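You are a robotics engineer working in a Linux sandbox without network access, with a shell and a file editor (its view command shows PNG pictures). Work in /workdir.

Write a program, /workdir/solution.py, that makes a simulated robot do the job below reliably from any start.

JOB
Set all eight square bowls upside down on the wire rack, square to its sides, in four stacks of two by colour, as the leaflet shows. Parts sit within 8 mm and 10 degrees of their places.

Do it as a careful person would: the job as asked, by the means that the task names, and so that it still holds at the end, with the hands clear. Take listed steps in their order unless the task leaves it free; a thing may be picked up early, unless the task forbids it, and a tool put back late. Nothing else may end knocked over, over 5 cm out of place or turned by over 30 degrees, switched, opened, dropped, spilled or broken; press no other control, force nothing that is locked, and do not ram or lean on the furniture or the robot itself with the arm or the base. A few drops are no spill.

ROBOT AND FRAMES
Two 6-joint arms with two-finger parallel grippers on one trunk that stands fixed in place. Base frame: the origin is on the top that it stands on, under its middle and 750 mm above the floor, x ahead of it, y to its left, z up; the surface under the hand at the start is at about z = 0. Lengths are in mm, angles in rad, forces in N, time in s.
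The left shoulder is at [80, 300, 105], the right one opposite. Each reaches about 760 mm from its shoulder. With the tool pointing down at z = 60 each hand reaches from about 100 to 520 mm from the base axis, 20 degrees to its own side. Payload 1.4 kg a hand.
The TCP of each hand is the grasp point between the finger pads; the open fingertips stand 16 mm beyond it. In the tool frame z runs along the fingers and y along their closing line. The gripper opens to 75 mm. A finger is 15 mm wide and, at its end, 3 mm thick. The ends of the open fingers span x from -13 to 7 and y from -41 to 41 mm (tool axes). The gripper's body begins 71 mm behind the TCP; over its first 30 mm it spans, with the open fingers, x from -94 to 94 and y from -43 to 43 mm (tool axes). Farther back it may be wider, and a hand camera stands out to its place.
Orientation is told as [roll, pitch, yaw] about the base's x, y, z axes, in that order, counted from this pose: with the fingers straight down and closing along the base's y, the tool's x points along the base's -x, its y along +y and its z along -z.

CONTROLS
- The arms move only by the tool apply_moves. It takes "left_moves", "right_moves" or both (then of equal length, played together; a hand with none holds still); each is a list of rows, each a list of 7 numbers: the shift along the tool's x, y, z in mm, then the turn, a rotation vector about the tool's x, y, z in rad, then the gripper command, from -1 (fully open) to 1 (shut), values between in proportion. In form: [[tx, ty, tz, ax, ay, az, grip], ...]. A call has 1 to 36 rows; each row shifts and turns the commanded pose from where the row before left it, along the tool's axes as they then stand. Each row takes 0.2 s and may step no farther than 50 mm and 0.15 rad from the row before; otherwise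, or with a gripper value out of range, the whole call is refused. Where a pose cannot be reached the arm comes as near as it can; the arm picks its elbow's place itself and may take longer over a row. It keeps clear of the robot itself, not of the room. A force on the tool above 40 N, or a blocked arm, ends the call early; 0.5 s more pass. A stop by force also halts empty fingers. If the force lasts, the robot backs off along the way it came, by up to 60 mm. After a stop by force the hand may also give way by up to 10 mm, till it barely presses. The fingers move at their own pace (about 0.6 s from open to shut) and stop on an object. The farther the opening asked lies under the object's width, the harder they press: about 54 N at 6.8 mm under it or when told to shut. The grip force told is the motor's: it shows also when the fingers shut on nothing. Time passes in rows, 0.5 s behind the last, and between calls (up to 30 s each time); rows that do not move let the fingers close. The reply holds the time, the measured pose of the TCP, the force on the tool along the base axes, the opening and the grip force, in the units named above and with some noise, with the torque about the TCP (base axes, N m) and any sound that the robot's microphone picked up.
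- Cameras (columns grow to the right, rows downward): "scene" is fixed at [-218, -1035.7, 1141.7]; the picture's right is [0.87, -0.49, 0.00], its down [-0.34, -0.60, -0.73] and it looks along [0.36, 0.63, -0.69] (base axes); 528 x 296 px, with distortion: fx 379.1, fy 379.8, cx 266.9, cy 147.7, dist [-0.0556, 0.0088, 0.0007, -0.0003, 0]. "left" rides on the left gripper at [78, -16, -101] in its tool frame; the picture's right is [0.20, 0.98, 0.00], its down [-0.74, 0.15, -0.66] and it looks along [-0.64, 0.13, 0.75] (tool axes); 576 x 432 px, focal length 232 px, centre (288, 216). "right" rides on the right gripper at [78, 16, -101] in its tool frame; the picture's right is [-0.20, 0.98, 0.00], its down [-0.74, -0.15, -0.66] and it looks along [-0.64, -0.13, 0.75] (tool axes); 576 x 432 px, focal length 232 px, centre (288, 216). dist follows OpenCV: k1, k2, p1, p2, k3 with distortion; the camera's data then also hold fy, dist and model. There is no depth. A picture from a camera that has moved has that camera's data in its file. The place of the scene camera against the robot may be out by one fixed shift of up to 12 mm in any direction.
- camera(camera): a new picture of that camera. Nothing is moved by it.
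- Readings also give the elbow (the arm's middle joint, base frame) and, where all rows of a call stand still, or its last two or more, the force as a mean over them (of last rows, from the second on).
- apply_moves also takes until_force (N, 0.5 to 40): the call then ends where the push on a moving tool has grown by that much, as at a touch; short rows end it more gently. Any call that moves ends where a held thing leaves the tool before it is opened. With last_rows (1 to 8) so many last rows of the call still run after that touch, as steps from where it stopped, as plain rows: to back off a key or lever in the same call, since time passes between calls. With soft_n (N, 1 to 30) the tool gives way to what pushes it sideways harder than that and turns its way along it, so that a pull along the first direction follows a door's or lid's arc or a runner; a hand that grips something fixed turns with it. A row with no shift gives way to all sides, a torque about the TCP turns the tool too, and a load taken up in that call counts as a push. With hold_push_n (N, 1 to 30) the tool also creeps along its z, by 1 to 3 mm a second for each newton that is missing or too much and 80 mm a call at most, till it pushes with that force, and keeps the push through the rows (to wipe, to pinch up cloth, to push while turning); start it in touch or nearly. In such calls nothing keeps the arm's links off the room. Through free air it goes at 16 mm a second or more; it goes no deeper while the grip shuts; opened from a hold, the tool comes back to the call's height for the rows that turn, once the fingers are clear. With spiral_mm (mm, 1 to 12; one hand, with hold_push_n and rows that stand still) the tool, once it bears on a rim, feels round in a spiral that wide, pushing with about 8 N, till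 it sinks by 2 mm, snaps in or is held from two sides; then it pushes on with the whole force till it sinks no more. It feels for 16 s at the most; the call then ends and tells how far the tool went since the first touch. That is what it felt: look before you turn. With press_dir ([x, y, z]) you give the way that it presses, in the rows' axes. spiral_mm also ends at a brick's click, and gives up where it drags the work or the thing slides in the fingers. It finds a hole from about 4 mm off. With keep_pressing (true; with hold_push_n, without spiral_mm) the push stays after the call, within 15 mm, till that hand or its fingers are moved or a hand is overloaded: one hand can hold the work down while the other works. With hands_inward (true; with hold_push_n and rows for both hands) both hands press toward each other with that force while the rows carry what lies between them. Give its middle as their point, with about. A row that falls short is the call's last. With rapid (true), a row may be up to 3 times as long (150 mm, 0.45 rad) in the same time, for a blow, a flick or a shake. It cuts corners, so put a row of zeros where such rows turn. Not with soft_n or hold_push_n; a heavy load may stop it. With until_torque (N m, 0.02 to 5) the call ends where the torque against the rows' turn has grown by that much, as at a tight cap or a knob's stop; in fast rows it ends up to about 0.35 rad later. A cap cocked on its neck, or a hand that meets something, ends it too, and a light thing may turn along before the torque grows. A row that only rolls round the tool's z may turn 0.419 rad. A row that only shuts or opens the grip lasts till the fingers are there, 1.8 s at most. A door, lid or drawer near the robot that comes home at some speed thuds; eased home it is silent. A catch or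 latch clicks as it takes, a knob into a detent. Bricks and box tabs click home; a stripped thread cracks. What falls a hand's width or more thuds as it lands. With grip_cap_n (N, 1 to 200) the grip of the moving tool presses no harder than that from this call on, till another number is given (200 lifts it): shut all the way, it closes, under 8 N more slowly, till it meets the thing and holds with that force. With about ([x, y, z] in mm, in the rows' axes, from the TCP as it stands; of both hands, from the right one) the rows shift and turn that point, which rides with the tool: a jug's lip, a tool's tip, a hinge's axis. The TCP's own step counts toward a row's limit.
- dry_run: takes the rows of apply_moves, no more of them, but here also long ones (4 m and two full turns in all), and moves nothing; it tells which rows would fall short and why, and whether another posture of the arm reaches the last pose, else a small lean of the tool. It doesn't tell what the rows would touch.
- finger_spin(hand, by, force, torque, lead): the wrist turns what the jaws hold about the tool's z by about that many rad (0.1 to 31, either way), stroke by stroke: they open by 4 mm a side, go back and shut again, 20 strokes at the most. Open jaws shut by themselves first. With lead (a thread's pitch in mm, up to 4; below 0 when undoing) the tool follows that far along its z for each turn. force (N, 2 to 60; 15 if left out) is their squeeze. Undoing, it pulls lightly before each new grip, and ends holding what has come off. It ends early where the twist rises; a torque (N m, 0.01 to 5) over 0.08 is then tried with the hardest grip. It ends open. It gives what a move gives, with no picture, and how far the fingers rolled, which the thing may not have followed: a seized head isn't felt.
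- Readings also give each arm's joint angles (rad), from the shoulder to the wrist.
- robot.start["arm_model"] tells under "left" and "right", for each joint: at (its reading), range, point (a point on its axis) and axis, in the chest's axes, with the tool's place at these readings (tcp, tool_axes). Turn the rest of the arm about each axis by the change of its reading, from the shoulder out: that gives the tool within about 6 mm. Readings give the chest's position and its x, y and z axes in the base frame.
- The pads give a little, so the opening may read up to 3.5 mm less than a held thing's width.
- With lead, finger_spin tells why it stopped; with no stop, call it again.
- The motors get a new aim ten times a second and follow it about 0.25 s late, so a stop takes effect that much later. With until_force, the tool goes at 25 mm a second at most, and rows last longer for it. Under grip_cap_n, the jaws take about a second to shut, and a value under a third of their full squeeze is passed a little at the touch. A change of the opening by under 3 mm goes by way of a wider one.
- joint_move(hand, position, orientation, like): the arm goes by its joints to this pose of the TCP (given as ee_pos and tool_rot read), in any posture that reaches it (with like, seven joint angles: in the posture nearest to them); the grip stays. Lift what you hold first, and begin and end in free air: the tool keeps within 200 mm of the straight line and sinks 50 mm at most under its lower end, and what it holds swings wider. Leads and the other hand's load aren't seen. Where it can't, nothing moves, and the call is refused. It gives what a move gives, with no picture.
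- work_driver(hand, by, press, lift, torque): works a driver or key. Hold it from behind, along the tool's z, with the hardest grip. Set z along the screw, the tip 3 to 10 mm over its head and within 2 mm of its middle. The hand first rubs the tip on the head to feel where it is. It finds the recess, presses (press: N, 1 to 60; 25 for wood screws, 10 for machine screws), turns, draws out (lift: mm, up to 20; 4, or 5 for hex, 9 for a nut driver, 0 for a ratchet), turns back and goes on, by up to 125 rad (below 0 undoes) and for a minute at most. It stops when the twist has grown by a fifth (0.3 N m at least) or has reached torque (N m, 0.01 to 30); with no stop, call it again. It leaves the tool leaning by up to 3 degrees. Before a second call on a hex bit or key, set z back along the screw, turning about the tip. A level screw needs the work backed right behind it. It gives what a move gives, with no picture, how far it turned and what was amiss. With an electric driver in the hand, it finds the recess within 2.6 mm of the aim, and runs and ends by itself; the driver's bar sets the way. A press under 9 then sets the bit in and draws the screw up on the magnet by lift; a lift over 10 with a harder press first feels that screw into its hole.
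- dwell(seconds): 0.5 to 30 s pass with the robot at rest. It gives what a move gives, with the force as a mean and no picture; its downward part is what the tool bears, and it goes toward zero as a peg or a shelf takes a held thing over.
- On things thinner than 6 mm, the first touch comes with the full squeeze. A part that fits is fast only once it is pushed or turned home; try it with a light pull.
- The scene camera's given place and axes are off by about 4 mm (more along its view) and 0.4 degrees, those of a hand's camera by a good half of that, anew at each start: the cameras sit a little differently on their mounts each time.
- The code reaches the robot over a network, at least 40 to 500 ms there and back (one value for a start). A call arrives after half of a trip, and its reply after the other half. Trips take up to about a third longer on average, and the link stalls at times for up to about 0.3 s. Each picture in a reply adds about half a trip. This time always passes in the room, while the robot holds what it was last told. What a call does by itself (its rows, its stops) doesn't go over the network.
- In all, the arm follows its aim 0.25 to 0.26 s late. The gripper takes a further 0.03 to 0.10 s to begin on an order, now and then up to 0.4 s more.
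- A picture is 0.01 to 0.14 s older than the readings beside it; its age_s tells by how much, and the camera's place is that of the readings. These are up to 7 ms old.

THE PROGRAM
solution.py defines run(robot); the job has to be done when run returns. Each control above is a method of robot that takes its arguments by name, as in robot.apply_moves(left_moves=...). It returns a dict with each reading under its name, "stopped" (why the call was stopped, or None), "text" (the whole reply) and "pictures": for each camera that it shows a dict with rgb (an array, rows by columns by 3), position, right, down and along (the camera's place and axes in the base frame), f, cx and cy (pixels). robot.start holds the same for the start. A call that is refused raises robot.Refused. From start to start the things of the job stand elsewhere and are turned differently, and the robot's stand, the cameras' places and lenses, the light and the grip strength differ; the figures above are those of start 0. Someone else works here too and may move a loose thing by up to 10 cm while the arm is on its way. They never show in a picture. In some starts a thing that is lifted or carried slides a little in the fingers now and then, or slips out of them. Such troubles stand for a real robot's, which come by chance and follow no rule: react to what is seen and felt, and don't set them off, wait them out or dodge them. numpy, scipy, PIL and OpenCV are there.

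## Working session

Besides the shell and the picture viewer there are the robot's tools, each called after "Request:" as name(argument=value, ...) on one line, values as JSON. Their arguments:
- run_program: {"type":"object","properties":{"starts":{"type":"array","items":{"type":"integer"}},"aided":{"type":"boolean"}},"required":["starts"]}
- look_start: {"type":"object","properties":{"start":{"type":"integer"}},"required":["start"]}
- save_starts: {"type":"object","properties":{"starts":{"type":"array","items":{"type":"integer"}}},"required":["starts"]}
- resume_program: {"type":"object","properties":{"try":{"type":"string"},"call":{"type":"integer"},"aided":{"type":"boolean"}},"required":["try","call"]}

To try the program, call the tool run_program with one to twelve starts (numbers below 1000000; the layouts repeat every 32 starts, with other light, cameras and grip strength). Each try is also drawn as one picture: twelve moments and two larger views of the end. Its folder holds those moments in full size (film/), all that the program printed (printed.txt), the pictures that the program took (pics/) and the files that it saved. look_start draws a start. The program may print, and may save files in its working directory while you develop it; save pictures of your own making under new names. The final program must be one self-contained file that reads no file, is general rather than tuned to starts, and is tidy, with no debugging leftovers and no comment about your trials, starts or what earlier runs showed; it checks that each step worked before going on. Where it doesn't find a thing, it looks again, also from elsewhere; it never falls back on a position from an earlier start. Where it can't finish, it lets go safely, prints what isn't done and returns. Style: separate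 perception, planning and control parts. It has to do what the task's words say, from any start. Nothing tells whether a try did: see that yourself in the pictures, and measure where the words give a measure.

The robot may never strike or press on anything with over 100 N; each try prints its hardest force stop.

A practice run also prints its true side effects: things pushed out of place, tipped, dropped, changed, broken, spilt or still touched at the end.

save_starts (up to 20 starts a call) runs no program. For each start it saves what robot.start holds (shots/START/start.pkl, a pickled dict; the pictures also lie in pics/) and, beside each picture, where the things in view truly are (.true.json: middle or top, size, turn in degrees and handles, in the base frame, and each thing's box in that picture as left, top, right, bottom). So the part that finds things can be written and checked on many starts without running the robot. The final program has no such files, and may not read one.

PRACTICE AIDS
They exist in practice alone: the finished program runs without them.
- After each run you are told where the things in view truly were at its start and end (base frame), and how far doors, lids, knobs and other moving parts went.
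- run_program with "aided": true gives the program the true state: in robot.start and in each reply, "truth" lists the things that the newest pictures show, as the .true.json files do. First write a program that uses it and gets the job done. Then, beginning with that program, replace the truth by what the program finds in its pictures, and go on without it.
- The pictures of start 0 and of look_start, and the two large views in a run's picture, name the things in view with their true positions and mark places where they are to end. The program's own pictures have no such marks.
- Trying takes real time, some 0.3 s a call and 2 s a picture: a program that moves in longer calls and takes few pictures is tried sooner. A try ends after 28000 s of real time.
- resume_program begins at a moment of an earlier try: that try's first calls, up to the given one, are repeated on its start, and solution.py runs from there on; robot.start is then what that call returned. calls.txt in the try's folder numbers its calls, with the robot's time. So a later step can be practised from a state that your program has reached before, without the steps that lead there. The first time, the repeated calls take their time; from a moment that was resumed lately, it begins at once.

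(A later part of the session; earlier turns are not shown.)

View /tmp/a.png

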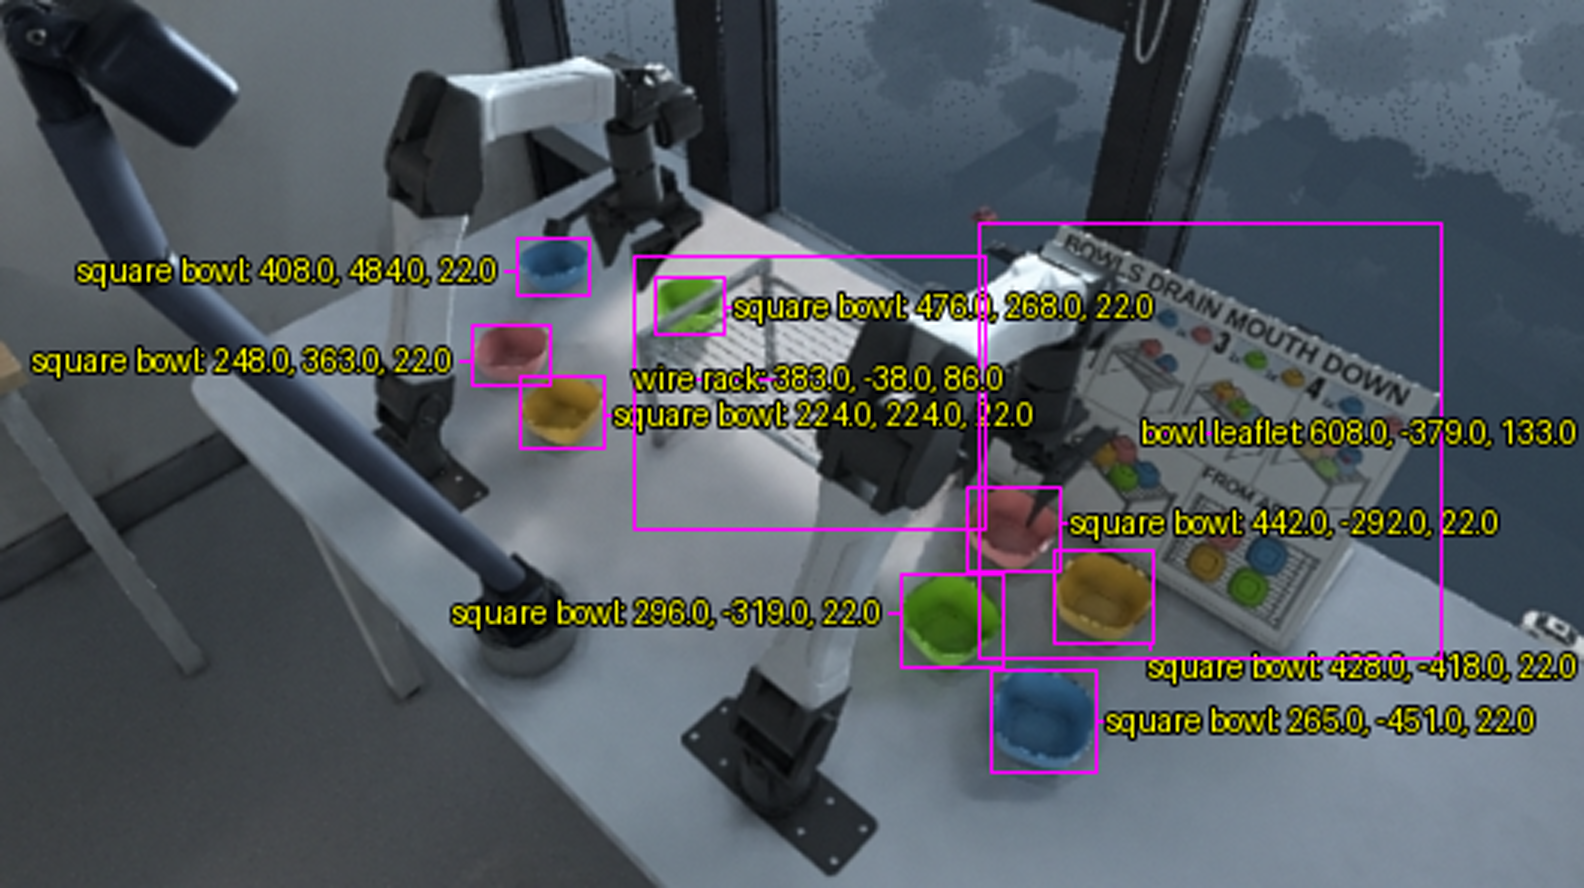

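```bash
mkdir -p /workdir/dev; cd /workdir; cat > dev/kin.py <<'EOF'
import numpy as np
from scipy.spatial.transform import Rotation as Rot
R0 = np.diag([-1.0, 1.0, -1.0])
def rpy_to_R(rpy): return Rot.from_euler('xyz', rpy).as_matrix() @ R0
def R_to_rpy(R): return Rot.from_matrix(R @ R0).as_euler('xyz')
def rv(v): return Rot.from_rotvec(v).as_matrix()
def logR(R): return Rot.from_matrix(R).as_rotvec()
def T(R, p):
    M = np.eye(4); M[:3,:3] = R; M[:3,3] = p; return M
class Kin:
    def __init__(s, start, hand):
        m = start['arm_model'][hand]
        s.idx = [0,1,3,4,5,6]
        s.at = np.array(m['at'])[s.idx]
        s.rng = np.array(m['range'])[s.idx]
        c = np.array([0,0,105.])
        s.pt = np.array(m['point'])[s.idx] + c
        s.ax = np.array(m['axis'])[s.idx]; s.ax /= np.linalg.norm(s.ax,axis=1)[:,None]
        s.T0 = T(Rot.from_matrix(np.array(m['tool_axes']).T).as_matrix(), np.array(m['tcp'])+c)
    def fk(s, q, full=False):
        M = np.eye(4); P=[]; A=[]
        for i in range(6):
            P.append(M[:3,:3]@s.pt[i]+M[:3,3]); A.append(M[:3,:3]@s.ax[i])
            R = rv(s.ax[i]*(q[i]-s.at[i]))
            M = M @ T(R, s.pt[i]-R@s.pt[i])
        M = M @ s.T0
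        return (M, np.array(P), np.array(A)) if full else M
    def ik(s, G, q0, it=60):
        q = np.array(q0, float)
        for _ in range(it):
            M,P,A = s.fk(q, True)
            e = np.r_[G[:3,3]-M[:3,3], 200*logR(G[:3,:3]@M[:3,:3].T)]
            if np.linalg.norm(e) < 0.02: break
            J = np.r_[np.cross(A, M[:3,3]-P).T, 200*A.T]
            d = np.linalg.solve(J.T@J+25*np.eye(6), J.T@e)
            d *= min(1, 0.4/np.abs(d).max())
            q = np.clip(q+d, s.rng[:,0], s.rng[:,1])
        return q, np.linalg.norm(e)
def q7(q): return [float(q[0]),float(q[1]),0.0]+[float(x) for x in q[2:]]
def q6(r, hand): return np.array(r[hand+'_joint angles'])[[0,1,3,4,5,6]]
def pose(r, hand): return T(rpy_to_R(r[hand+'_tool_rot']), r[hand+'_ee_pos'])
EOF
cat > solution.py <<'EOF'
import sys, pickle, time
sys.path.insert(0,'/workdir/dev')
import numpy as np
from kin import *
def run(robot):
    import os
    print(os.getcwd(), [m for m in dir(robot) if not m.startswith('_')])
    def jm(h,p,rpy):
        r=robot.joint_move(hand=h,position=list(map(float,p)),orientation=list(map(float,rpy)))
        print(h,p,rpy); print(r['text']); print(r.keys())
        return r
    r=robot.apply_moves(left_moves=[[0,0,-40,0,0,0,-1]]*4,right_moves=[[0,0,-40,0,0,0,-1]]*4)
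    print(r['text'], r['pictures'].keys())
    r=robot.camera(camera='right'); print(r['text'], r.keys())
    r=robot.camera(camera='left')
    for p,rpy in [([400,-416,200],[0,-0.3,0.0]),([430,-416,170],[0,-0.5,0]),([420,-520,110],[0,-0.3,0]),([440,-520,120],[0,-0.5,0]),([440,-320,150],[0,-0.5,0])]:
        try:
            jm('right',p,rpy); robot.camera(camera='right')
        except robot.Refused as e: print('refused',e)
    jm('right',[330,-416,250],[0,0,0])
    for p,rpy in [([380,60,280],[0,0,-0.6]),([380,-20,260],[0,0,-0.8]),([300,30,260],[0,0.3,-0.8])]:
        try:
            jm('left',p,rpy); robot.camera(camera='left')
        except robot.Refused as e: print('refused',e)
    robot.camera(camera='scene')
EOF
```

```text
(no output)
```

Request:
run_program(starts=[0], aided=true)

```text
start 0: the program crashed; ended at 6 s after 14 calls; force stops 0; side effects: none; picture: runs/004_start0/film.png
truly, at the start (base frame, mm): square bowl middle [244.0, 202.0, 22.0], turned -108.0 degrees; square bowl middle [445.0, -471.0, 22.0], turned 103.0 degrees; square bowl middle [205.0, 362.0, 22.0], turned -33.0 degrees; square bowl middle [437.0, -304.0, 22.0], turned -163.0 degrees; square bowl middle [383.0, 194.0, 22.0], turned -87.0 degrees; square bowl middle [298.0, -298.0, 22.0], turned -50.0 degrees; square bowl middle [447.0, 382.0, 22.0], turned -51.0 degrees; square bowl middle [305.0, -456.0, 22.0], turned -166.0 degrees; bowl leaflet middle [618.0, -416.0, 133.0], turned -90.0 degrees; wire rack middle [383.0, -38.0, 86.0], turned -90.0 degrees
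truly, at the end (base frame, mm): square bowl middle [244.0, 202.0, 22.0], turned -108.0 degrees; square bowl middle [445.0, -471.0, 22.0], turned 103.0 degrees; square bowl middle [205.0, 362.0, 22.0], turned -33.0 degrees; square bowl middle [437.0, -304.0, 22.0], turned -163.0 degrees; square bowl middle [383.0, 194.0, 22.0], turned -87.0 degrees; square bowl middle [298.0, -298.0, 22.0], turned -50.0 degrees; square bowl middle [447.0, 382.0, 22.0], turned -51.0 degrees; square bowl middle [305.0, -456.0, 22.0], turned -166.0 degrees; bowl leaflet middle [618.0, -416.0, 133.0], turned -90.0 degrees; wire rack middle [383.0, -38.0, 86.0], turned -90.0 degrees
grasp_force: 0.1
right_joint angles: [-0.569, 0.41, 0.0, 1.386, 0.932, 1.323, -0.52]
right_elbow: [165.1, -367.0, 347.4]
chest position: [0.1, -0.0, 105.0]
chest axes: [[1.0, 0.0, 0.0], [0.0, 1.0, 0.0], [0.0, 0.0, 1.0]]
dict_keys(['stopped', 'text', 'clock', 'left_ee_pos', 'left_tool_rot', 'left_contact_force', 'left_wrist_torque', 'left_grip_width', 'left_grasp_force', 'left_joint angles', 'left_elbow', 'right_ee_pos', 'right_tool_rot', 'right_contact_force', 'right_wrist_torque', 'right_grip_width', 'right_grasp_force', 'right_joint angles', 'right_elbow', 'chest position', 'chest axes', 'truth', 'pictures'])
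right [440, -320, 150] [0, -0.5, 0]
clock: 6.2
left_ee_pos: [397.7, 295.1, 152.3]
left_tool_rot: [-0.014, -0.002, 0.005]
left_contact_force: [-3.7, -0.7, -2.4]
left_wrist_torque: [-0.02, -0.04, 0.0]
left_grip_width: 74.9
left_grasp_force: 0.0
left_joint angles: [0.007, 0.447, 0.0, 1.168, 1.525, 1.557, 0.01]
left_elbow: [194.9, 299.8, 345.1]
right_ee_pos: [442.6, -320.3, 147.8]
right_tool_rot: [0.003, -0.499, 0.007]
right_contact_force: [8.8, -1.8, 4.1]
right_wrist_torque: [0.04, 0.08, 0.09]
right_grip_width: 75.2
right_grasp_force: 0.1
right_joint angles: [-0.063, 0.134, 0.0, 1.623, 0.887, 1.532, -0.061]
right_elbow: [115.1, -302.6, 363.2]
chest position: [0.1, -0.0, 105.0]
chest axes: [[1.0, 0.0, 0.0], [0.0, 1.0, 0.0], [0.0, 0.0, 1.0]]
dict_keys(['stopped', 'text', 'clock', 'left_ee_pos', 'left_tool_rot', 'left_contact_force', 'left_wrist_torque', 'left_grip_width', 'left_grasp_force', 'left_joint angles', 'left_elbow', 'right_ee_pos', 'right_tool_rot', 'right_contact_force', 'right_wrist_torque', 'right_grip_width', 'right_grasp_force', 'right_joint angles', 'right_elbow', 'chest position', 'chest axes', 'truth', 'pictures'])
Traceback (most recent call last):
  File "solution.py", line 20, in run
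    jm('right',[330,-416,250],[0,0,0])
    ~~^^^^^^^^^^^^^^^^^^^^^^^^^^^^^^^^
  File "solution.py", line 9, in jm
    r=robot.joint_move(hand=h,position=list(map(float,p)),orientation=list(map(float,rpy)))
Refused: it found no way there; nothing moved
```

```bash
cd /workdir; ls -R runs/004_start0; cat runs/004_start0/calls.txt; head -60 runs/004_start0/printed.txt; grep -n refused runs/004_start0/printed.txt
```

```text
runs/004_start0:
calls.txt
film
film.png
pics
printed.txt
solution.py

runs/004_start0/film:
00_0s.png
01_0s.png
02_0s.png
03_5s.png
04_5s.png
05_5s.png
06_5s.png
07_5s.png
08_5s.png
09_6s.png
10_6s.png
11_6s.png

runs/004_start0/pics:
000_left.json
000_left.png
000_right.json
000_right.png
000_scene.json
000_scene.png
002_right.json
002_right.png
003_left.json
003_left.png
005_right.json
005_right.png
007_right.json
007_right.png
009_right.json
009_right.png
012_right.json
012_right.png
014_right.json
014_right.png
1 0.8 s apply_moves
2 0.8 s camera
3 0.9 s camera
4 1.9 s joint_move
5 2.0 s camera
6 3.0 s joint_move
7 3.1 s camera
8 4.1 s joint_move
9 4.1 s camera
10 5.0 s joint_move
11 5.1 s camera
12 6.2 s joint_move
13 6.3 s camera
/workdir/runs/004_start0 ['Refused', 'start']
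clock: 0.8
left_ee_pos: [397.3, 294.9, 151.9]
left_tool_rot: [-0.014, 0.0, 0.003]
left_contact_force: [-6.9, 0.3, -4.0]
left_wrist_torque: [0.0, -0.1, 0.06]
left_grip_width: 74.9
left_grasp_force: 0.0
left_joint angles: [0.007, 0.447, 0.0, 1.169, 1.527, 1.557, 0.01]
left_elbow: [194.9, 299.8, 345.1]
left hand out of reach, approached as far as the arm can: row 1 (row 1: joint 4 at its end (1 is at the shoulder); short by 15.0 mm and 0.0 rad)
right_ee_pos: [394.6, -295.0, 145.4]
right_tool_rot: [0.01, 0.026, -0.002]
right_contact_force: [-3.7, 0.9, -2.0]
right_wrist_torque: [0.0, -0.06, 0.01]
right_grip_width: 75.2
right_grasp_force: 0.1
right_joint angles: [0.009, 0.456, 0.0, 1.187, 1.525, 1.559, 0.01]
right_elbow: [196.1, -299.0, 339.3]
right hand out of reach, approached as far as the arm can: row 1 (row 1: joint 4 at its end (1 is at the shoulder); short by 20.0 mm and 0.0 rad)
left joints allow a turn about the tool's z of: [2.094, -2.094]
right joints allow a turn about the tool's z of: [2.094, -2.094]
chest position: [0.1, -0.0, 105.0]
chest axes: [[1.0, 0.0, 0.0], [0.0, 1.0, 0.0], [0.0, 0.0, 1.0]] dict_keys([])
taken dict_keys(['stopped', 'text', 'taken', 'truth', 'pictures'])
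right [400, -416, 200] [0, -0.3, 0.0]
clock: 1.9
left_ee_pos: [397.3, 294.2, 152.1]
left_tool_rot: [-0.014, 0.0, 0.003]
left_contact_force: [-7.0, 0.1, -4.9]
left_wrist_torque: [-0.01, -0.06, 0.03]
left_grip_width: 74.9
left_grasp_force: 0.1
left_joint angles: [0.009, 0.447, 0.0, 1.169, 1.525, 1.557, 0.012]
left_elbow: [194.9, 299.8, 345.1]
right_ee_pos: [399.1, -416.6, 193.7]
right_tool_rot: [0.0, -0.276, -0.007]
right_contact_force: [6.1, -2.6, 3.1]
right_wrist_torque: [0.02, 0.1, -0.1]
right_grip_width: 75.2
right_grasp_force: 0.1
right_joint angles: [-0.333, 0.298, 0.0, 1.192, 1.391, 1.484, -0.314]
right_elbow: [150.9, -329.8, 356.2]
chest position: [0.1, -0.0, 105.0]
chest axes: [[1.0, -0.0001, 0.0], [0.0001, 1.0, 0.0], [0.0, 0.0, 1.0]]
dict_keys(['stopped', 'text', 'clock', 'left_ee_pos', 'left_tool_rot', 'left_contact_force', 'left_wrist_torque', 'left_grip_width', 'left_grasp_force', 'left_joint angles', 'left_elbow', 'right_ee_pos', 'right_tool_rot', 'right_contact_force', 'right_wrist_torque', 'right_grip_width', 'right_grasp_force', 'right_joint angles', 'right_elbow', 'chest position', 'chest axes', 'truth', 'pictures'])
right [430, -416, 170] [0, -0.5, 0]
clock: 3.0
left_ee_pos: [397.4, 294.7, 152.2]
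left_tool_rot: [-0.014, -0.002, 0.003]
left_contact_force: [-5.7, 0.1, -3.4]
left_wrist_torque: [-0.02, -0.12, 0.01]
left_grip_width: 74.9
left_grasp_force: 0.1
left_joint angles: [0.007, 0.447, 0.0, 1.169, 1.525, 1.557, 0.01]
left_elbow: [194.9, 299.8, 345.1]
right_ee_pos: [431.2, -417.3, 167.4]
right_tool_rot: [-0.011, -0.487, 0.01]
right_contact_force: [5.1, -2.0, 4.2]
right_wrist_torque: [-0.01, 0.12, 0.03]
```

```bash
cd /workdir; cat > dev/mont.py <<'EOF'
import cv2, sys, numpy as np
# usage: mont.py out cols scale files...
out, cols, sc = sys.argv[1], int(sys.argv[2]), float(sys.argv[3])
ims=[]
for f in sys.argv[4:]:
    rot = f.endswith(':r'); f=f[:-2] if rot else f
    im=cv2.imread(f)
    if rot: im=im[::-1,::-1]
    im=cv2.resize(im,None,fx=sc,fy=sc,interpolation=cv2.INTER_CUBIC if sc>1 else cv2.INTER_AREA)
    cv2.putText(im,f.split('/')[-1][:-4],(4,14),0,0.5,(0,255,255),1)
    ims.append(im)
H=max(i.shape[0] for i in ims); W=max(i.shape[1] for i in ims)
ims=[cv2.copyMakeBorder(i,0,H-i.shape[0],0,W-i.shape[1],0) for i in ims]
while len(ims)%cols: ims.append(np.zeros_like(ims[0]))
cv2.imwrite(out,np.vstack([np.hstack(ims[i:i+cols]) for i in range(0,len(ims),cols)]))
EOF
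P=runs/004_start0/pics; python3 dev/mont.py /tmp/a.png 2 1.4 $P/005_right.png:r $P/007_right.png:r $P/012_right.png:r $P/014_right.png:r
```

```text
(no output)
```

View /tmp/a.png

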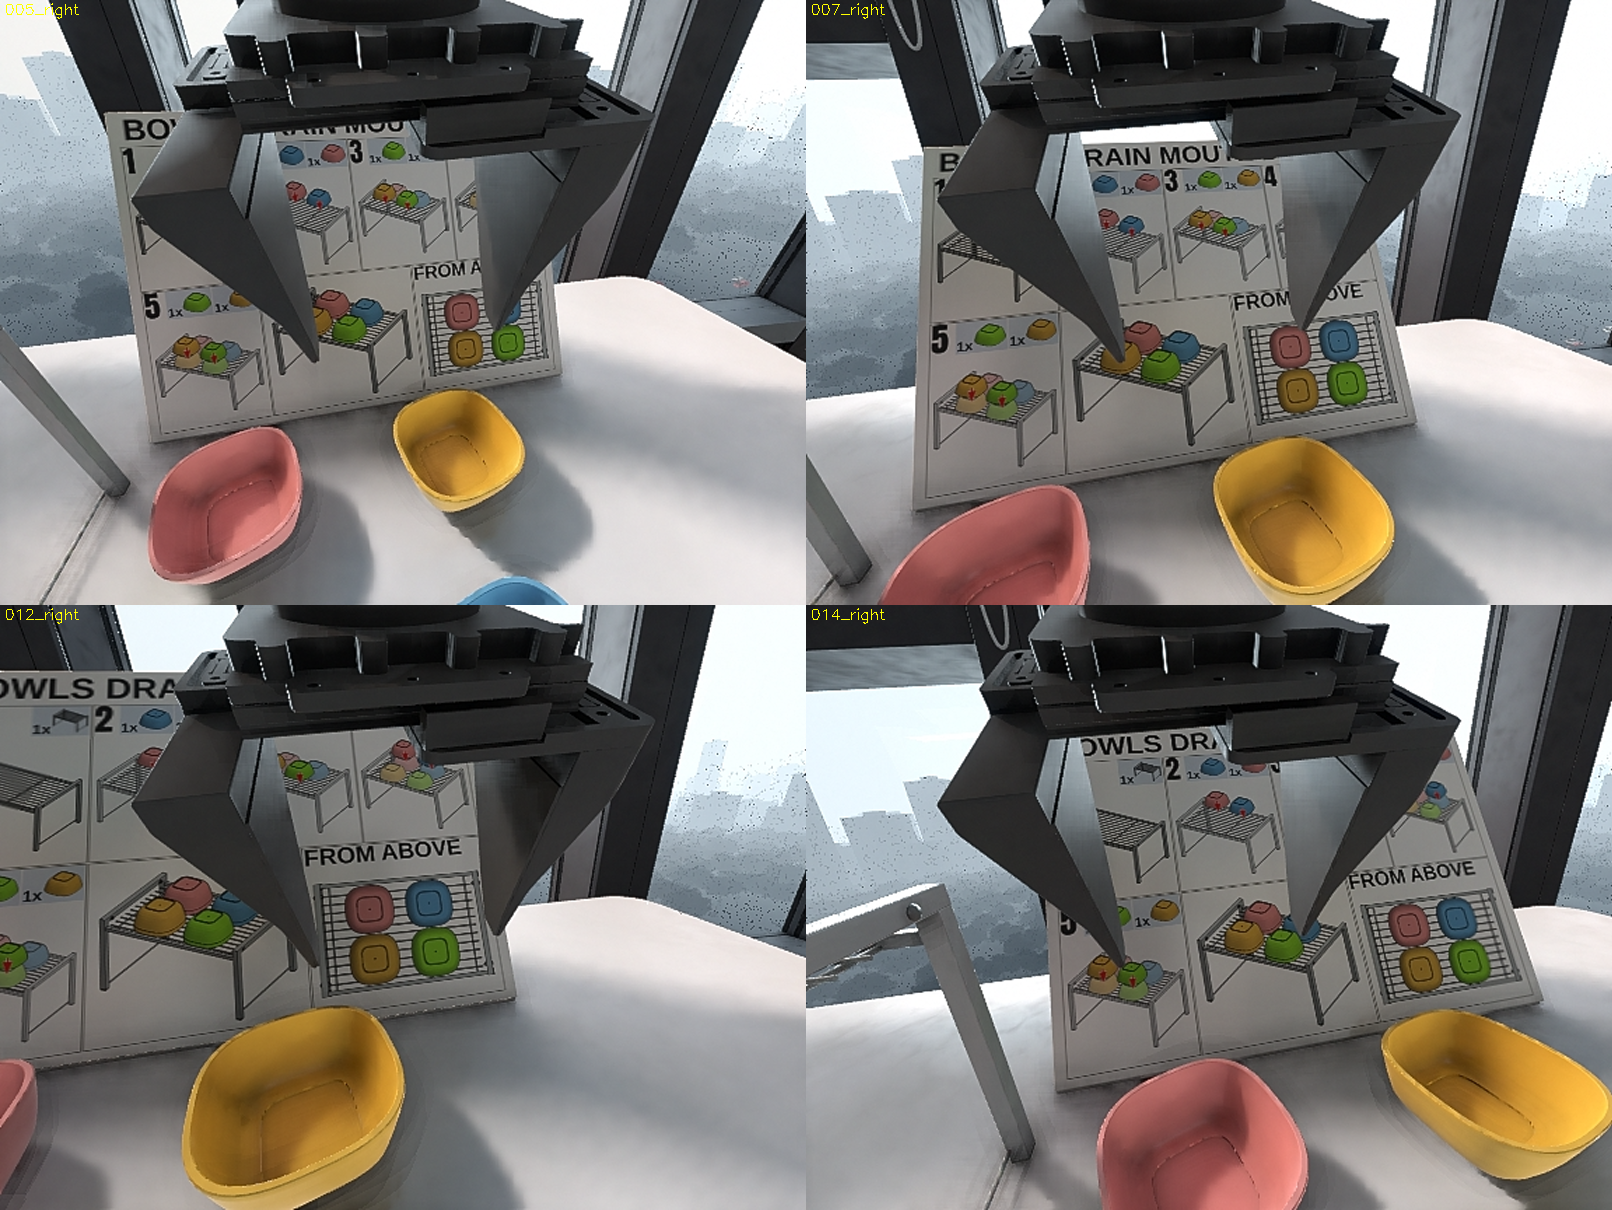

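```bash
cd /workdir; cat >> dev/kin.py <<'EOF'
def cam_in_tool(start, hand):
    p = start['pictures'][hand]
    C = T(Rot.from_matrix(np.array([p['right'],p['down'],p['along']]).T).as_matrix(), p['position'])
    return np.linalg.inv(pose(start,hand)) @ C
def zx(z, x):
    z=np.array(z,float); z/=np.linalg.norm(z); x=np.array(x,float); x-=z*(x@z); x/=np.linalg.norm(x)
    return np.array([x,np.cross(z,x),z]).T
EOF
cat > /tmp/t.py <<'EOF'
import sys,pickle; sys.path.insert(0,'/workdir/dev')
from kin import *
np.set_printoptions(precision=3,suppress=True)
for i in (0,1,2):
    s=pickle.load(open(f'shots/{i}/start.pkl','rb'))
    for h in ('left','right'): print(cam_in_tool(s,h)[:3], s['pictures'][h]['f'])
s=pickle.load(open(f'shots/0/start.pkl','rb'))
K={h:Kin(s,h) for h in ('left','right')}
for h,p,rpy in [('right',[525,-556,135],[0,-0.8,0]),('right',[520,-556,120],[0,-0.6,0]),('right',[520,-416,230],[0,-0.9,0]),('right',[480,-416,300],[0,-1.0,0]),
   ('left',[400,0,300],[0,-0.6,-0.7]),('left',[400,-20,260],[0,-0.5,-0.7]),('left',[400,100,300],[0,-0.6,-0.6]),('left',[380,-40,340],[0,-0.8,-0.8]),('left',[330,60,220],[0,-0.5,-0.7])]:
    G=T(rpy_to_R(rpy),p); q,e=K[h].ik(G,K[h].at); print(h,p,rpy,q,round(e,1),(G@cam_in_tool(s,h))[:3,3])
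EOF
python3 /tmp/t.py
```

```text
[[   0.202   -0.74    -0.642   77.773]
 [   0.979    0.152    0.133  -16.507]
 [  -0.001   -0.655    0.755 -100.96 ]] 232.1
[[  -0.204   -0.739   -0.642   77.92 ]
 [   0.979   -0.155   -0.133   15.963]
 [  -0.001   -0.656    0.755 -101.081]] 232.1
[[   0.204   -0.738   -0.644   77.905]
 [   0.979    0.153    0.134  -15.812]
 [   0.      -0.657    0.754 -101.021]] 232.1
[[  -0.202   -0.738   -0.644   77.847]
 [   0.979   -0.152   -0.134   17.135]
 [   0.001   -0.657    0.754 -100.86 ]] 232.1
[[   0.203   -0.739   -0.643   77.897]
 [   0.979    0.153    0.133  -15.987]
 [   0.001   -0.657    0.754 -101.09 ]] 232.1
[[  -0.204   -0.738   -0.643   77.541]
 [   0.979   -0.154   -0.133   17.114]
 [  -0.001   -0.657    0.754 -101.279]] 232.1
right [525, -556, 135] [0, -0.8, 0] [-0.597  0.537  1.247  0.653  1.155 -0.442] 0.0 [ 398.202 -540.037  149.527]
right [520, -556, 120] [0, -0.6, 0] [-0.567  0.704  0.948  0.966  1.263 -0.483] 0.0 [ 398.615 -540.037  159.428]
right [520, -416, 230] [0, -0.9, 0] [-0.314  0.197  1.41   0.66   1.326 -0.199] 0.0 [ 392.385 -400.037  231.796]
right [480, -416, 300] [0, -1.0, 0] [-0.365  0.048  1.355  0.77   1.266 -0.203] 0.0 [ 352.843 -400.037  289.047]
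left [400, 0, 300] [0, -0.6, -0.7] [0.726 0.761 0.053 1.536 1.586 0.022] 21.7 [296.671  65.45  339.412]
left [400, -20, 260] [0, -0.5, -0.7] [0.76  0.836 0.082 1.536 1.6   0.053] 23.6 [300.143  42.526 311.314]
left [400, 100, 300] [0, -0.6, -0.6] [ 0.52   0.342  0.732  1.469  1.526 -0.066] 0.0 [290.653 154.808 339.412]
left [380, -40, 340] [0, -0.8, -0.8] [0.819 0.66  0.142 1.535 1.585 0.013] 18.2 [279.949  39.323 354.549]
left [330, 60, 220] [0, -0.5, -0.7] [0.73  0.102 1.368 1.172 1.585 0.026] 0.0 [230.143 122.526 271.314]
```

View /workdir/runs/004_start0/film.png

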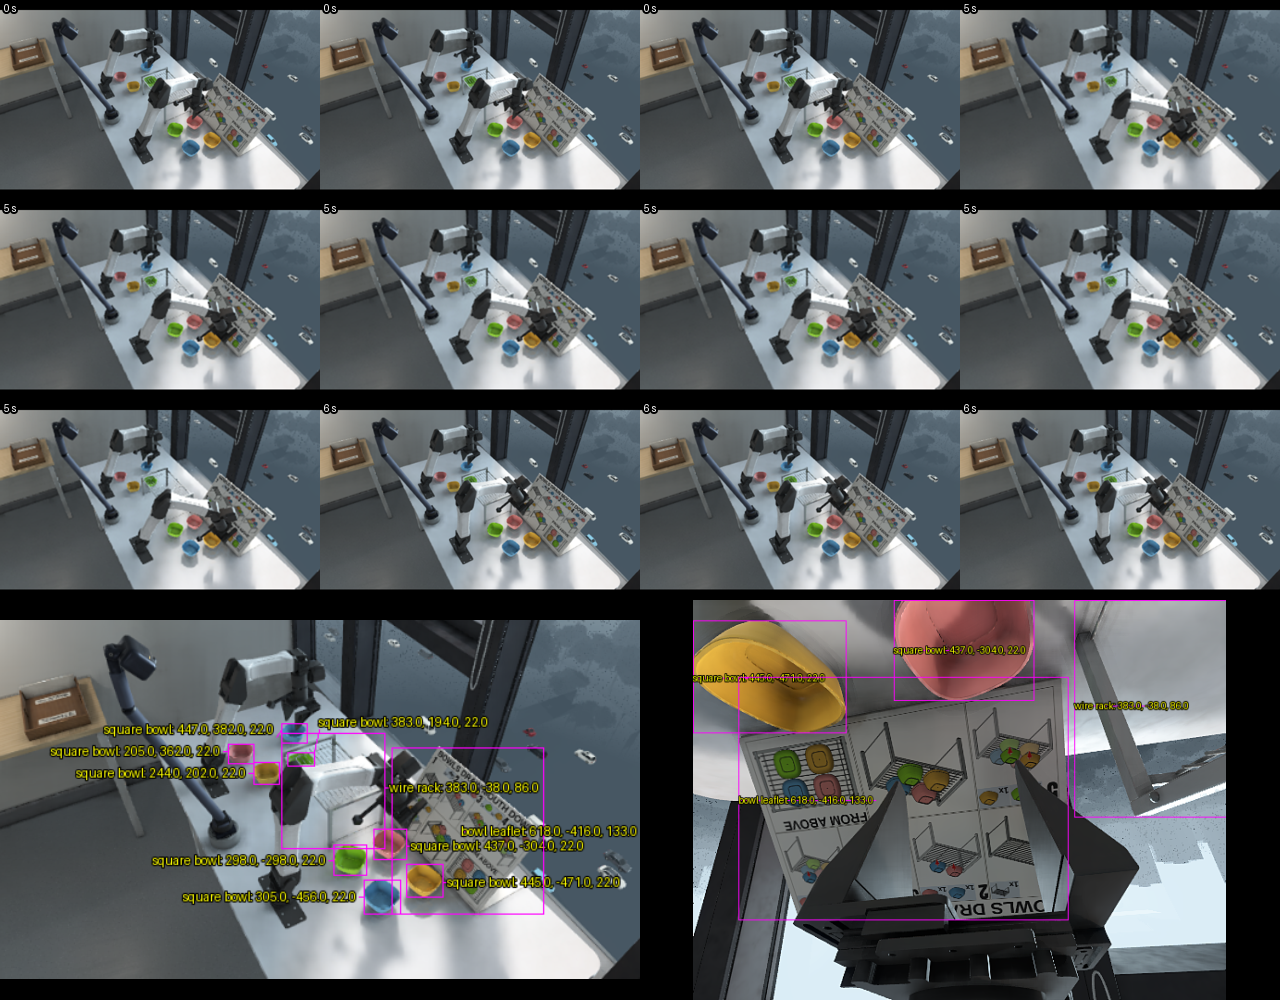

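```bash
cd /workdir; cat > solution.py <<'EOF'
import sys, pickle, time
sys.path.insert(0,'/workdir/dev')
import numpy as np
from kin import *
def run(robot):
    log=[]
    def jm(h,p,rpy,cams=()):
        try:
            r=robot.joint_move(hand=h,position=list(map(float,p)),orientation=list(map(float,rpy)))
        except robot.Refused as e:
            print('refused',h,p,rpy,e); return
        print(h,p,rpy,r[h+'_ee_pos'],r[h+'_tool_rot'],r['stopped'])
        r=robot.dwell(seconds=0.5)
        for c in (h,)+tuple(cams):
            log.append((r,robot.camera(camera=c)))
    for p,rpy in [([480,-416,300],[0,-1.0,0]),([540,-416,240],[0,-0.9,0]),([555,-540,170],[0,-0.8,0]),([560,-556,150],[0,-0.8,0]),([545,-556,130],[0,-0.8,0]),([555,-416,160],[0,-0.8,0]),([540,-300,170],[0,-0.8,0]),([440,-320,280],[0,-0.8,0]),([400,-140,320],[0,-0.8,0.5]),([400,-250,200],[0,-0.8,0.3]),([400,-400,250],[0,-0.8,0])]:
        jm('right',p,rpy)
    for p,rpy in [([400,280,260],[0,-0.6,0]),([400,100,300],[0,-0.6,-0.6]),([380,0,330],[0,-0.8,-0.75]),([350,20,240],[0,-0.5,-0.7]),([400,-20,240],[0,-0.6,-0.7])]:
        jm('left',p,rpy,['right'])
    robot.camera(camera='scene')
    pickle.dump(log,open('log.pkl','wb'))
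EOF
```

```text
(no output)
```

Request:
run_program(starts=[0], aided=true)

```text
start 0: the program ran to its end; ended at 35 s after 54 calls; force stops 0; side effects: none; picture: runs/005_start0/film.png
truly, at the start (base frame, mm): square bowl middle [244.0, 202.0, 22.0], turned -108.0 degrees; square bowl middle [445.0, -471.0, 22.0], turned 103.0 degrees; square bowl middle [205.0, 362.0, 22.0], turned -33.0 degrees; square bowl middle [437.0, -304.0, 22.0], turned -163.0 degrees; square bowl middle [383.0, 194.0, 22.0], turned -87.0 degrees; square bowl middle [298.0, -298.0, 22.0], turned -50.0 degrees; square bowl middle [447.0, 382.0, 22.0], turned -51.0 degrees; square bowl middle [305.0, -456.0, 22.0], turned -166.0 degrees; bowl leaflet middle [618.0, -416.0, 133.0], turned -90.0 degrees; wire rack middle [383.0, -38.0, 86.0], turned -90.0 degrees
truly, at the end (base frame, mm): square bowl middle [244.0, 202.0, 22.0], turned -108.0 degrees; square bowl middle [445.0, -471.0, 22.0], turned 103.0 degrees; square bowl middle [205.0, 362.0, 22.0], turned -33.0 degrees; square bowl middle [437.0, -304.0, 22.0], turned -163.0 degrees; square bowl middle [383.0, 194.0, 22.0], turned -87.0 degrees; square bowl middle [298.0, -298.0, 22.0], turned -50.0 degrees; square bowl middle [447.0, 382.0, 22.0], turned -51.0 degrees; square bowl middle [305.0, -456.0, 22.0], turned -166.0 degrees; wire rack middle [383.0, -38.0, 86.0], turned -90.0 degrees; bowl leaflet middle [618.0, -416.0, 133.0], turned -90.0 degrees
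right [480, -416, 300] [0, -1.0, 0] [480.3, -416.8, 311.0] [-0.019, -1.035, 0.009] None
right [540, -416, 240] [0, -0.9, 0] [535.0, -415.9, 234.4] [0.014, -0.88, -0.009] None
right [555, -540, 170] [0, -0.8, 0] [552.9, -539.8, 169.1] [-0.002, -0.791, -0.007] None
right [560, -556, 150] [0, -0.8, 0] [556.7, -551.8, 151.1] [0.005, -0.785, -0.009] None
right [545, -556, 130] [0, -0.8, 0] [545.8, -555.4, 116.9] [0.019, -0.768, -0.019] None
right [555, -416, 160] [0, -0.8, 0] [558.1, -412.5, 157.4] [0.007, -0.794, 0.014] None
right [540, -300, 170] [0, -0.8, 0] [541.9, -298.3, 166.7] [0.004, -0.789, 0.011] None
right [440, -320, 280] [0, -0.8, 0] [440.6, -320.2, 286.1] [-0.007, -0.824, -0.002] None
right [400, -140, 320] [0, -0.8, 0.5] [400.1, -139.7, 321.0] [0.002, -0.808, 0.504] None
right [400, -250, 200] [0, -0.8, 0.3] [401.0, -249.8, 201.0] [-0.007, -0.793, 0.295] None
right [400, -400, 250] [0, -0.8, 0] [399.4, -399.9, 248.3] [-0.011, -0.803, 0.004] None
left [400, 280, 260] [0, -0.6, 0] [399.7, 279.8, 265.9] [-0.005, -0.616, -0.005] None
left [400, 100, 300] [0, -0.6, -0.6] [400.6, 101.3, 303.2] [0.005, -0.613, -0.59] None
left [380, 0, 330] [0, -0.8, -0.75] [376.8, 2.6, 328.8] [-0.007, -0.791, -0.752] None
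left [350, 20, 240] [0, -0.5, -0.7] [351.3, 18.4, 236.5] [-0.007, -0.489, -0.705] None
left [400, -20, 240] [0, -0.6, -0.7] [394.6, -19.6, 241.8] [-0.011, -0.599, -0.698] None
```

```bash
cd /workdir; P=runs/005_start0/pics; ls $P/*.png | tr '\n' ' '; python3 dev/mont.py /tmp/a.png 3 1 $(ls $P/*_right.png | sed -n 2,10p | sed 's/$/:r/');  python3 dev/mont.py /tmp/b.png 3 1 $(ls $P/*_right.png | sed -n '11,12p;16,17p' | sed 's/$/:r/') $(ls $P/*_left.png | sed -n 2,6p | sed 's/$/:r/')
```

```text
runs/005_start0/pics/000_left.png runs/005_start0/pics/000_right.png runs/005_start0/pics/000_scene.png runs/005_start0/pics/003_right.png runs/005_start0/pics/006_right.png runs/005_start0/pics/010_right.png runs/005_start0/pics/013_right.png runs/005_start0/pics/017_right.png runs/005_start0/pics/020_right.png runs/005_start0/pics/023_right.png runs/005_start0/pics/027_right.png runs/005_start0/pics/030_right.png runs/005_start0/pics/034_right.png runs/005_start0/pics/037_right.png runs/005_start0/pics/040_left.png runs/005_start0/pics/041_right.png runs/005_start0/pics/045_left.png runs/005_start0/pics/046_right.png runs/005_start0/pics/049_left.png runs/005_start0/pics/050_right.png runs/005_start0/pics/054_left.png runs/005_start0/pics/055_right.png runs/005_start0/pics/058_left.png runs/005_start0/pics/059_right.png runs/005_start0/pics/060_scene.png 
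```

View /tmp/a.png

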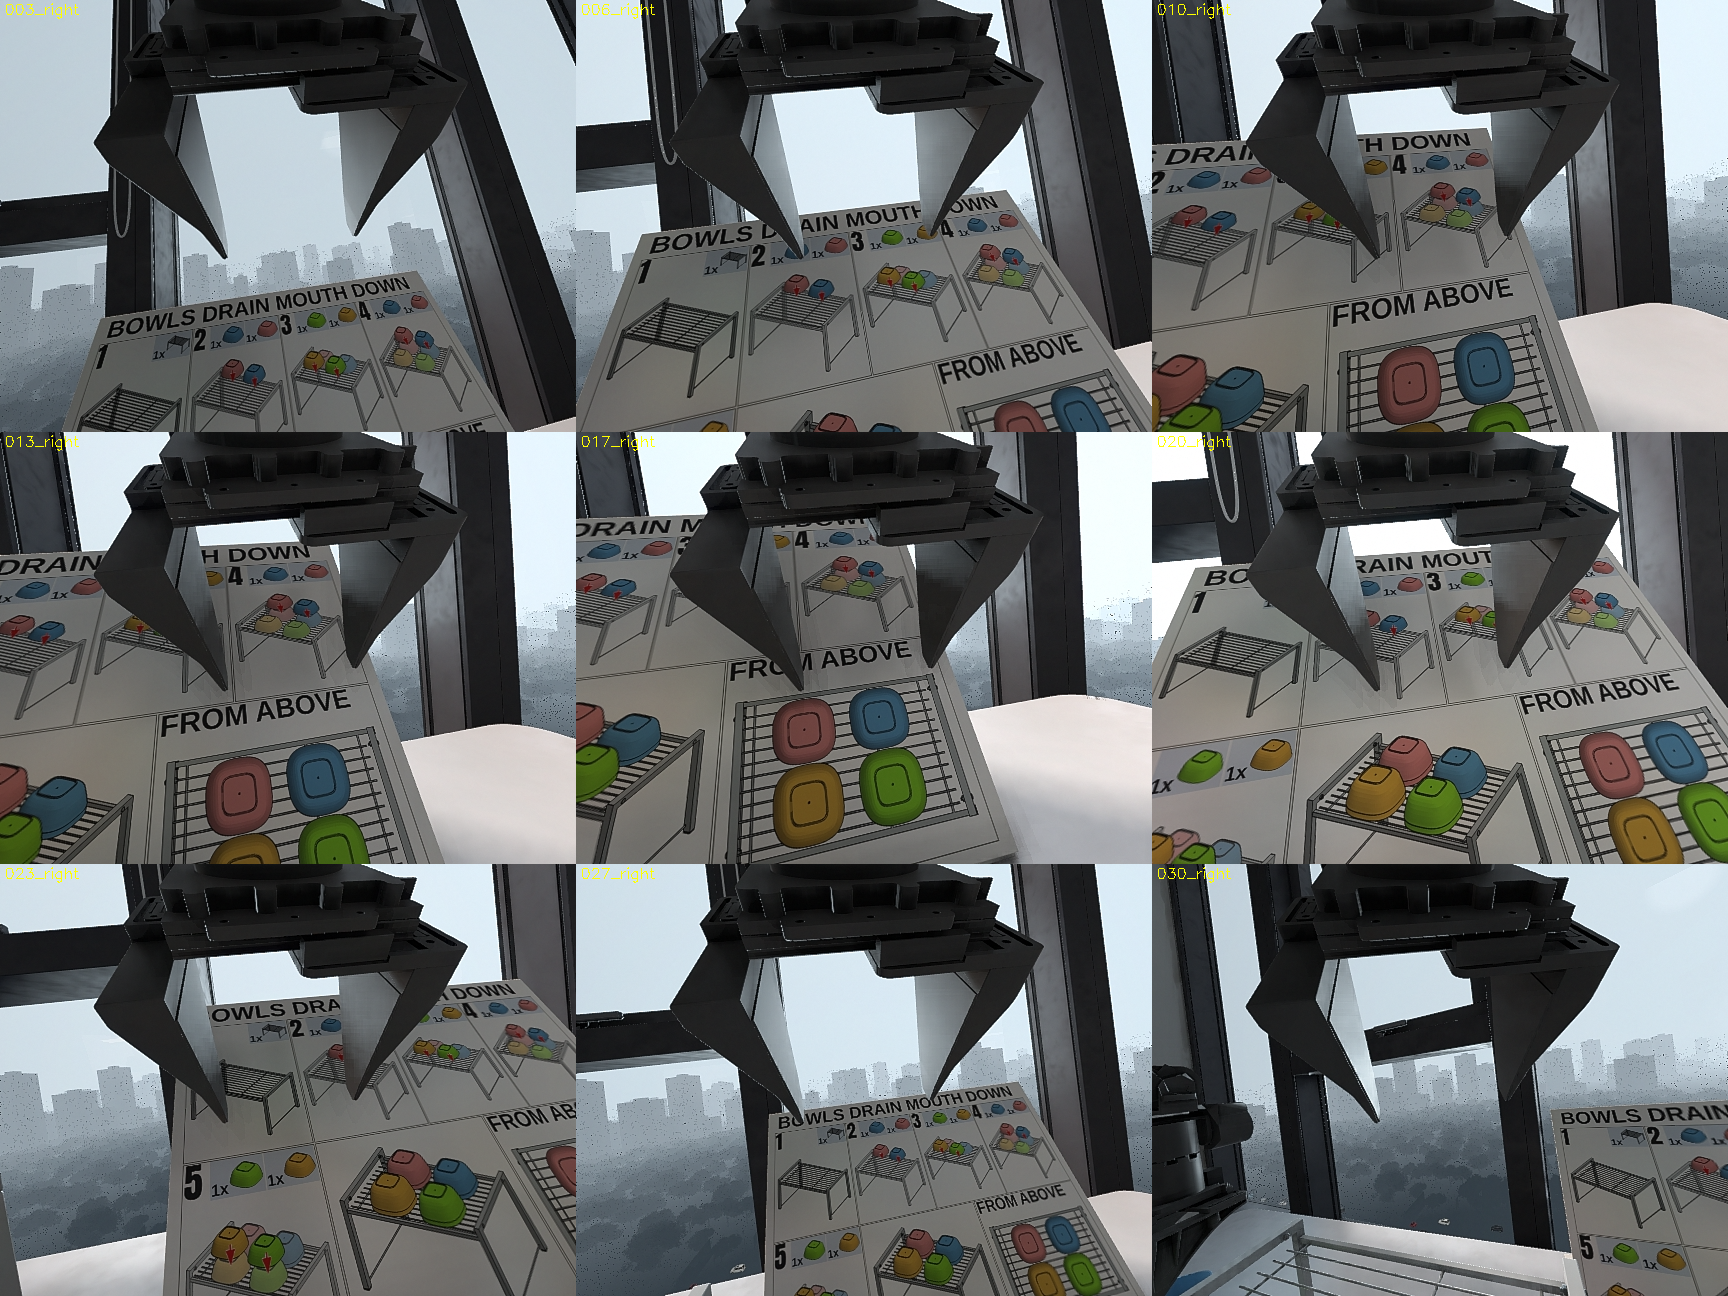

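View /tmp/b.png

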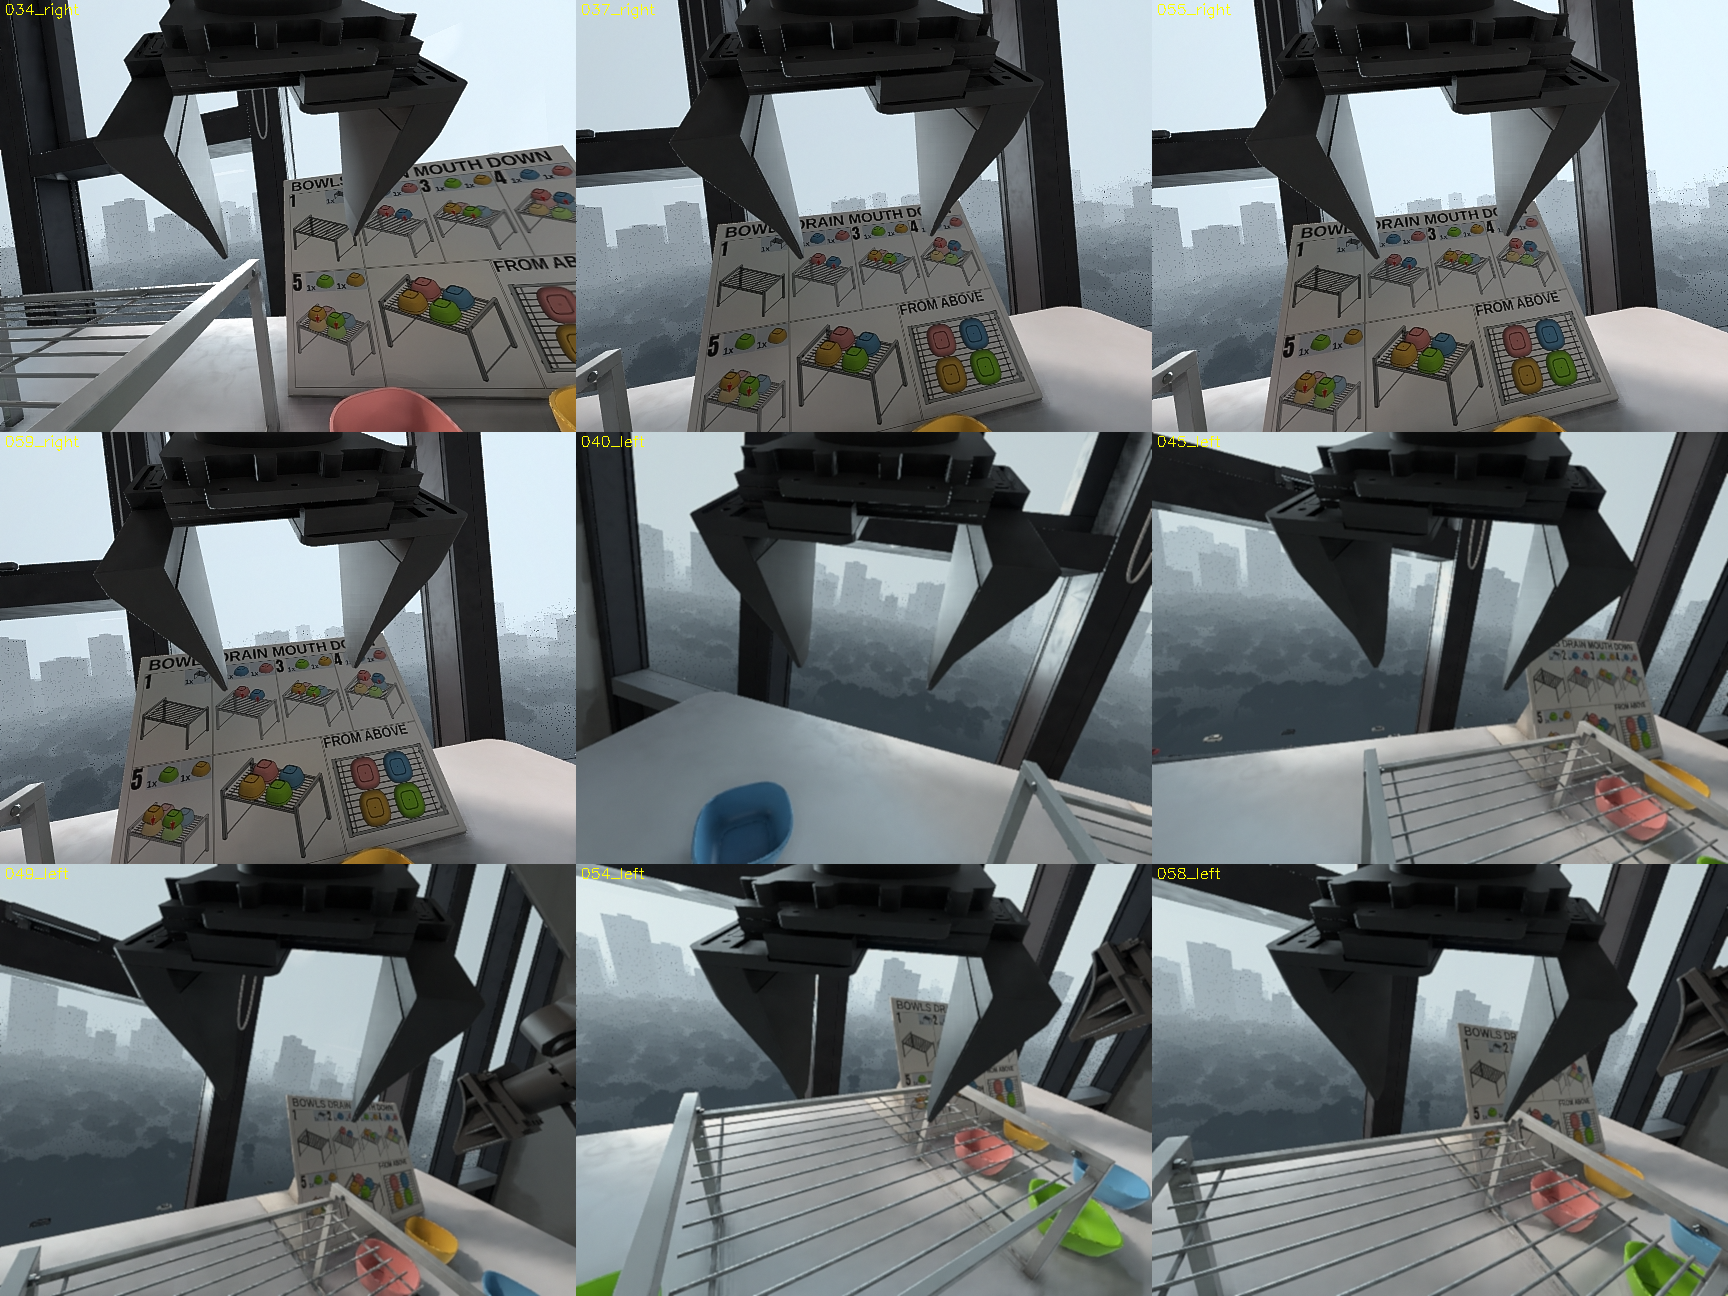

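```bash
cd /workdir; python3 -c "
import cv2, numpy as np
im=cv2.imread('runs/005_start0/pics/017_right.png')[::-1,::-1]
c=im[200:432,130:450]
cv2.imwrite('/tmp/a.png',cv2.resize(c,None,fx=5,fy=5,interpolation=cv2.INTER_CUBIC))
im=cv2.imread('runs/005_start0/pics/020_right.png')[::-1,::-1]
im2=cv2.imread('runs/005_start0/pics/023_right.png')[::-1,::-1]
cv2.imwrite('/tmp/b.png',np.hstack([cv2.resize(im[280:432,140:380],None,fx=3.5,fy=3.5,interpolation=cv2.INTER_CUBIC),cv2.resize(im2[275:427,320:560],None,fx=3.5,fy=3.5,interpolation=cv2.INTER_CUBIC)]))
"
```

```text
(no output)
```

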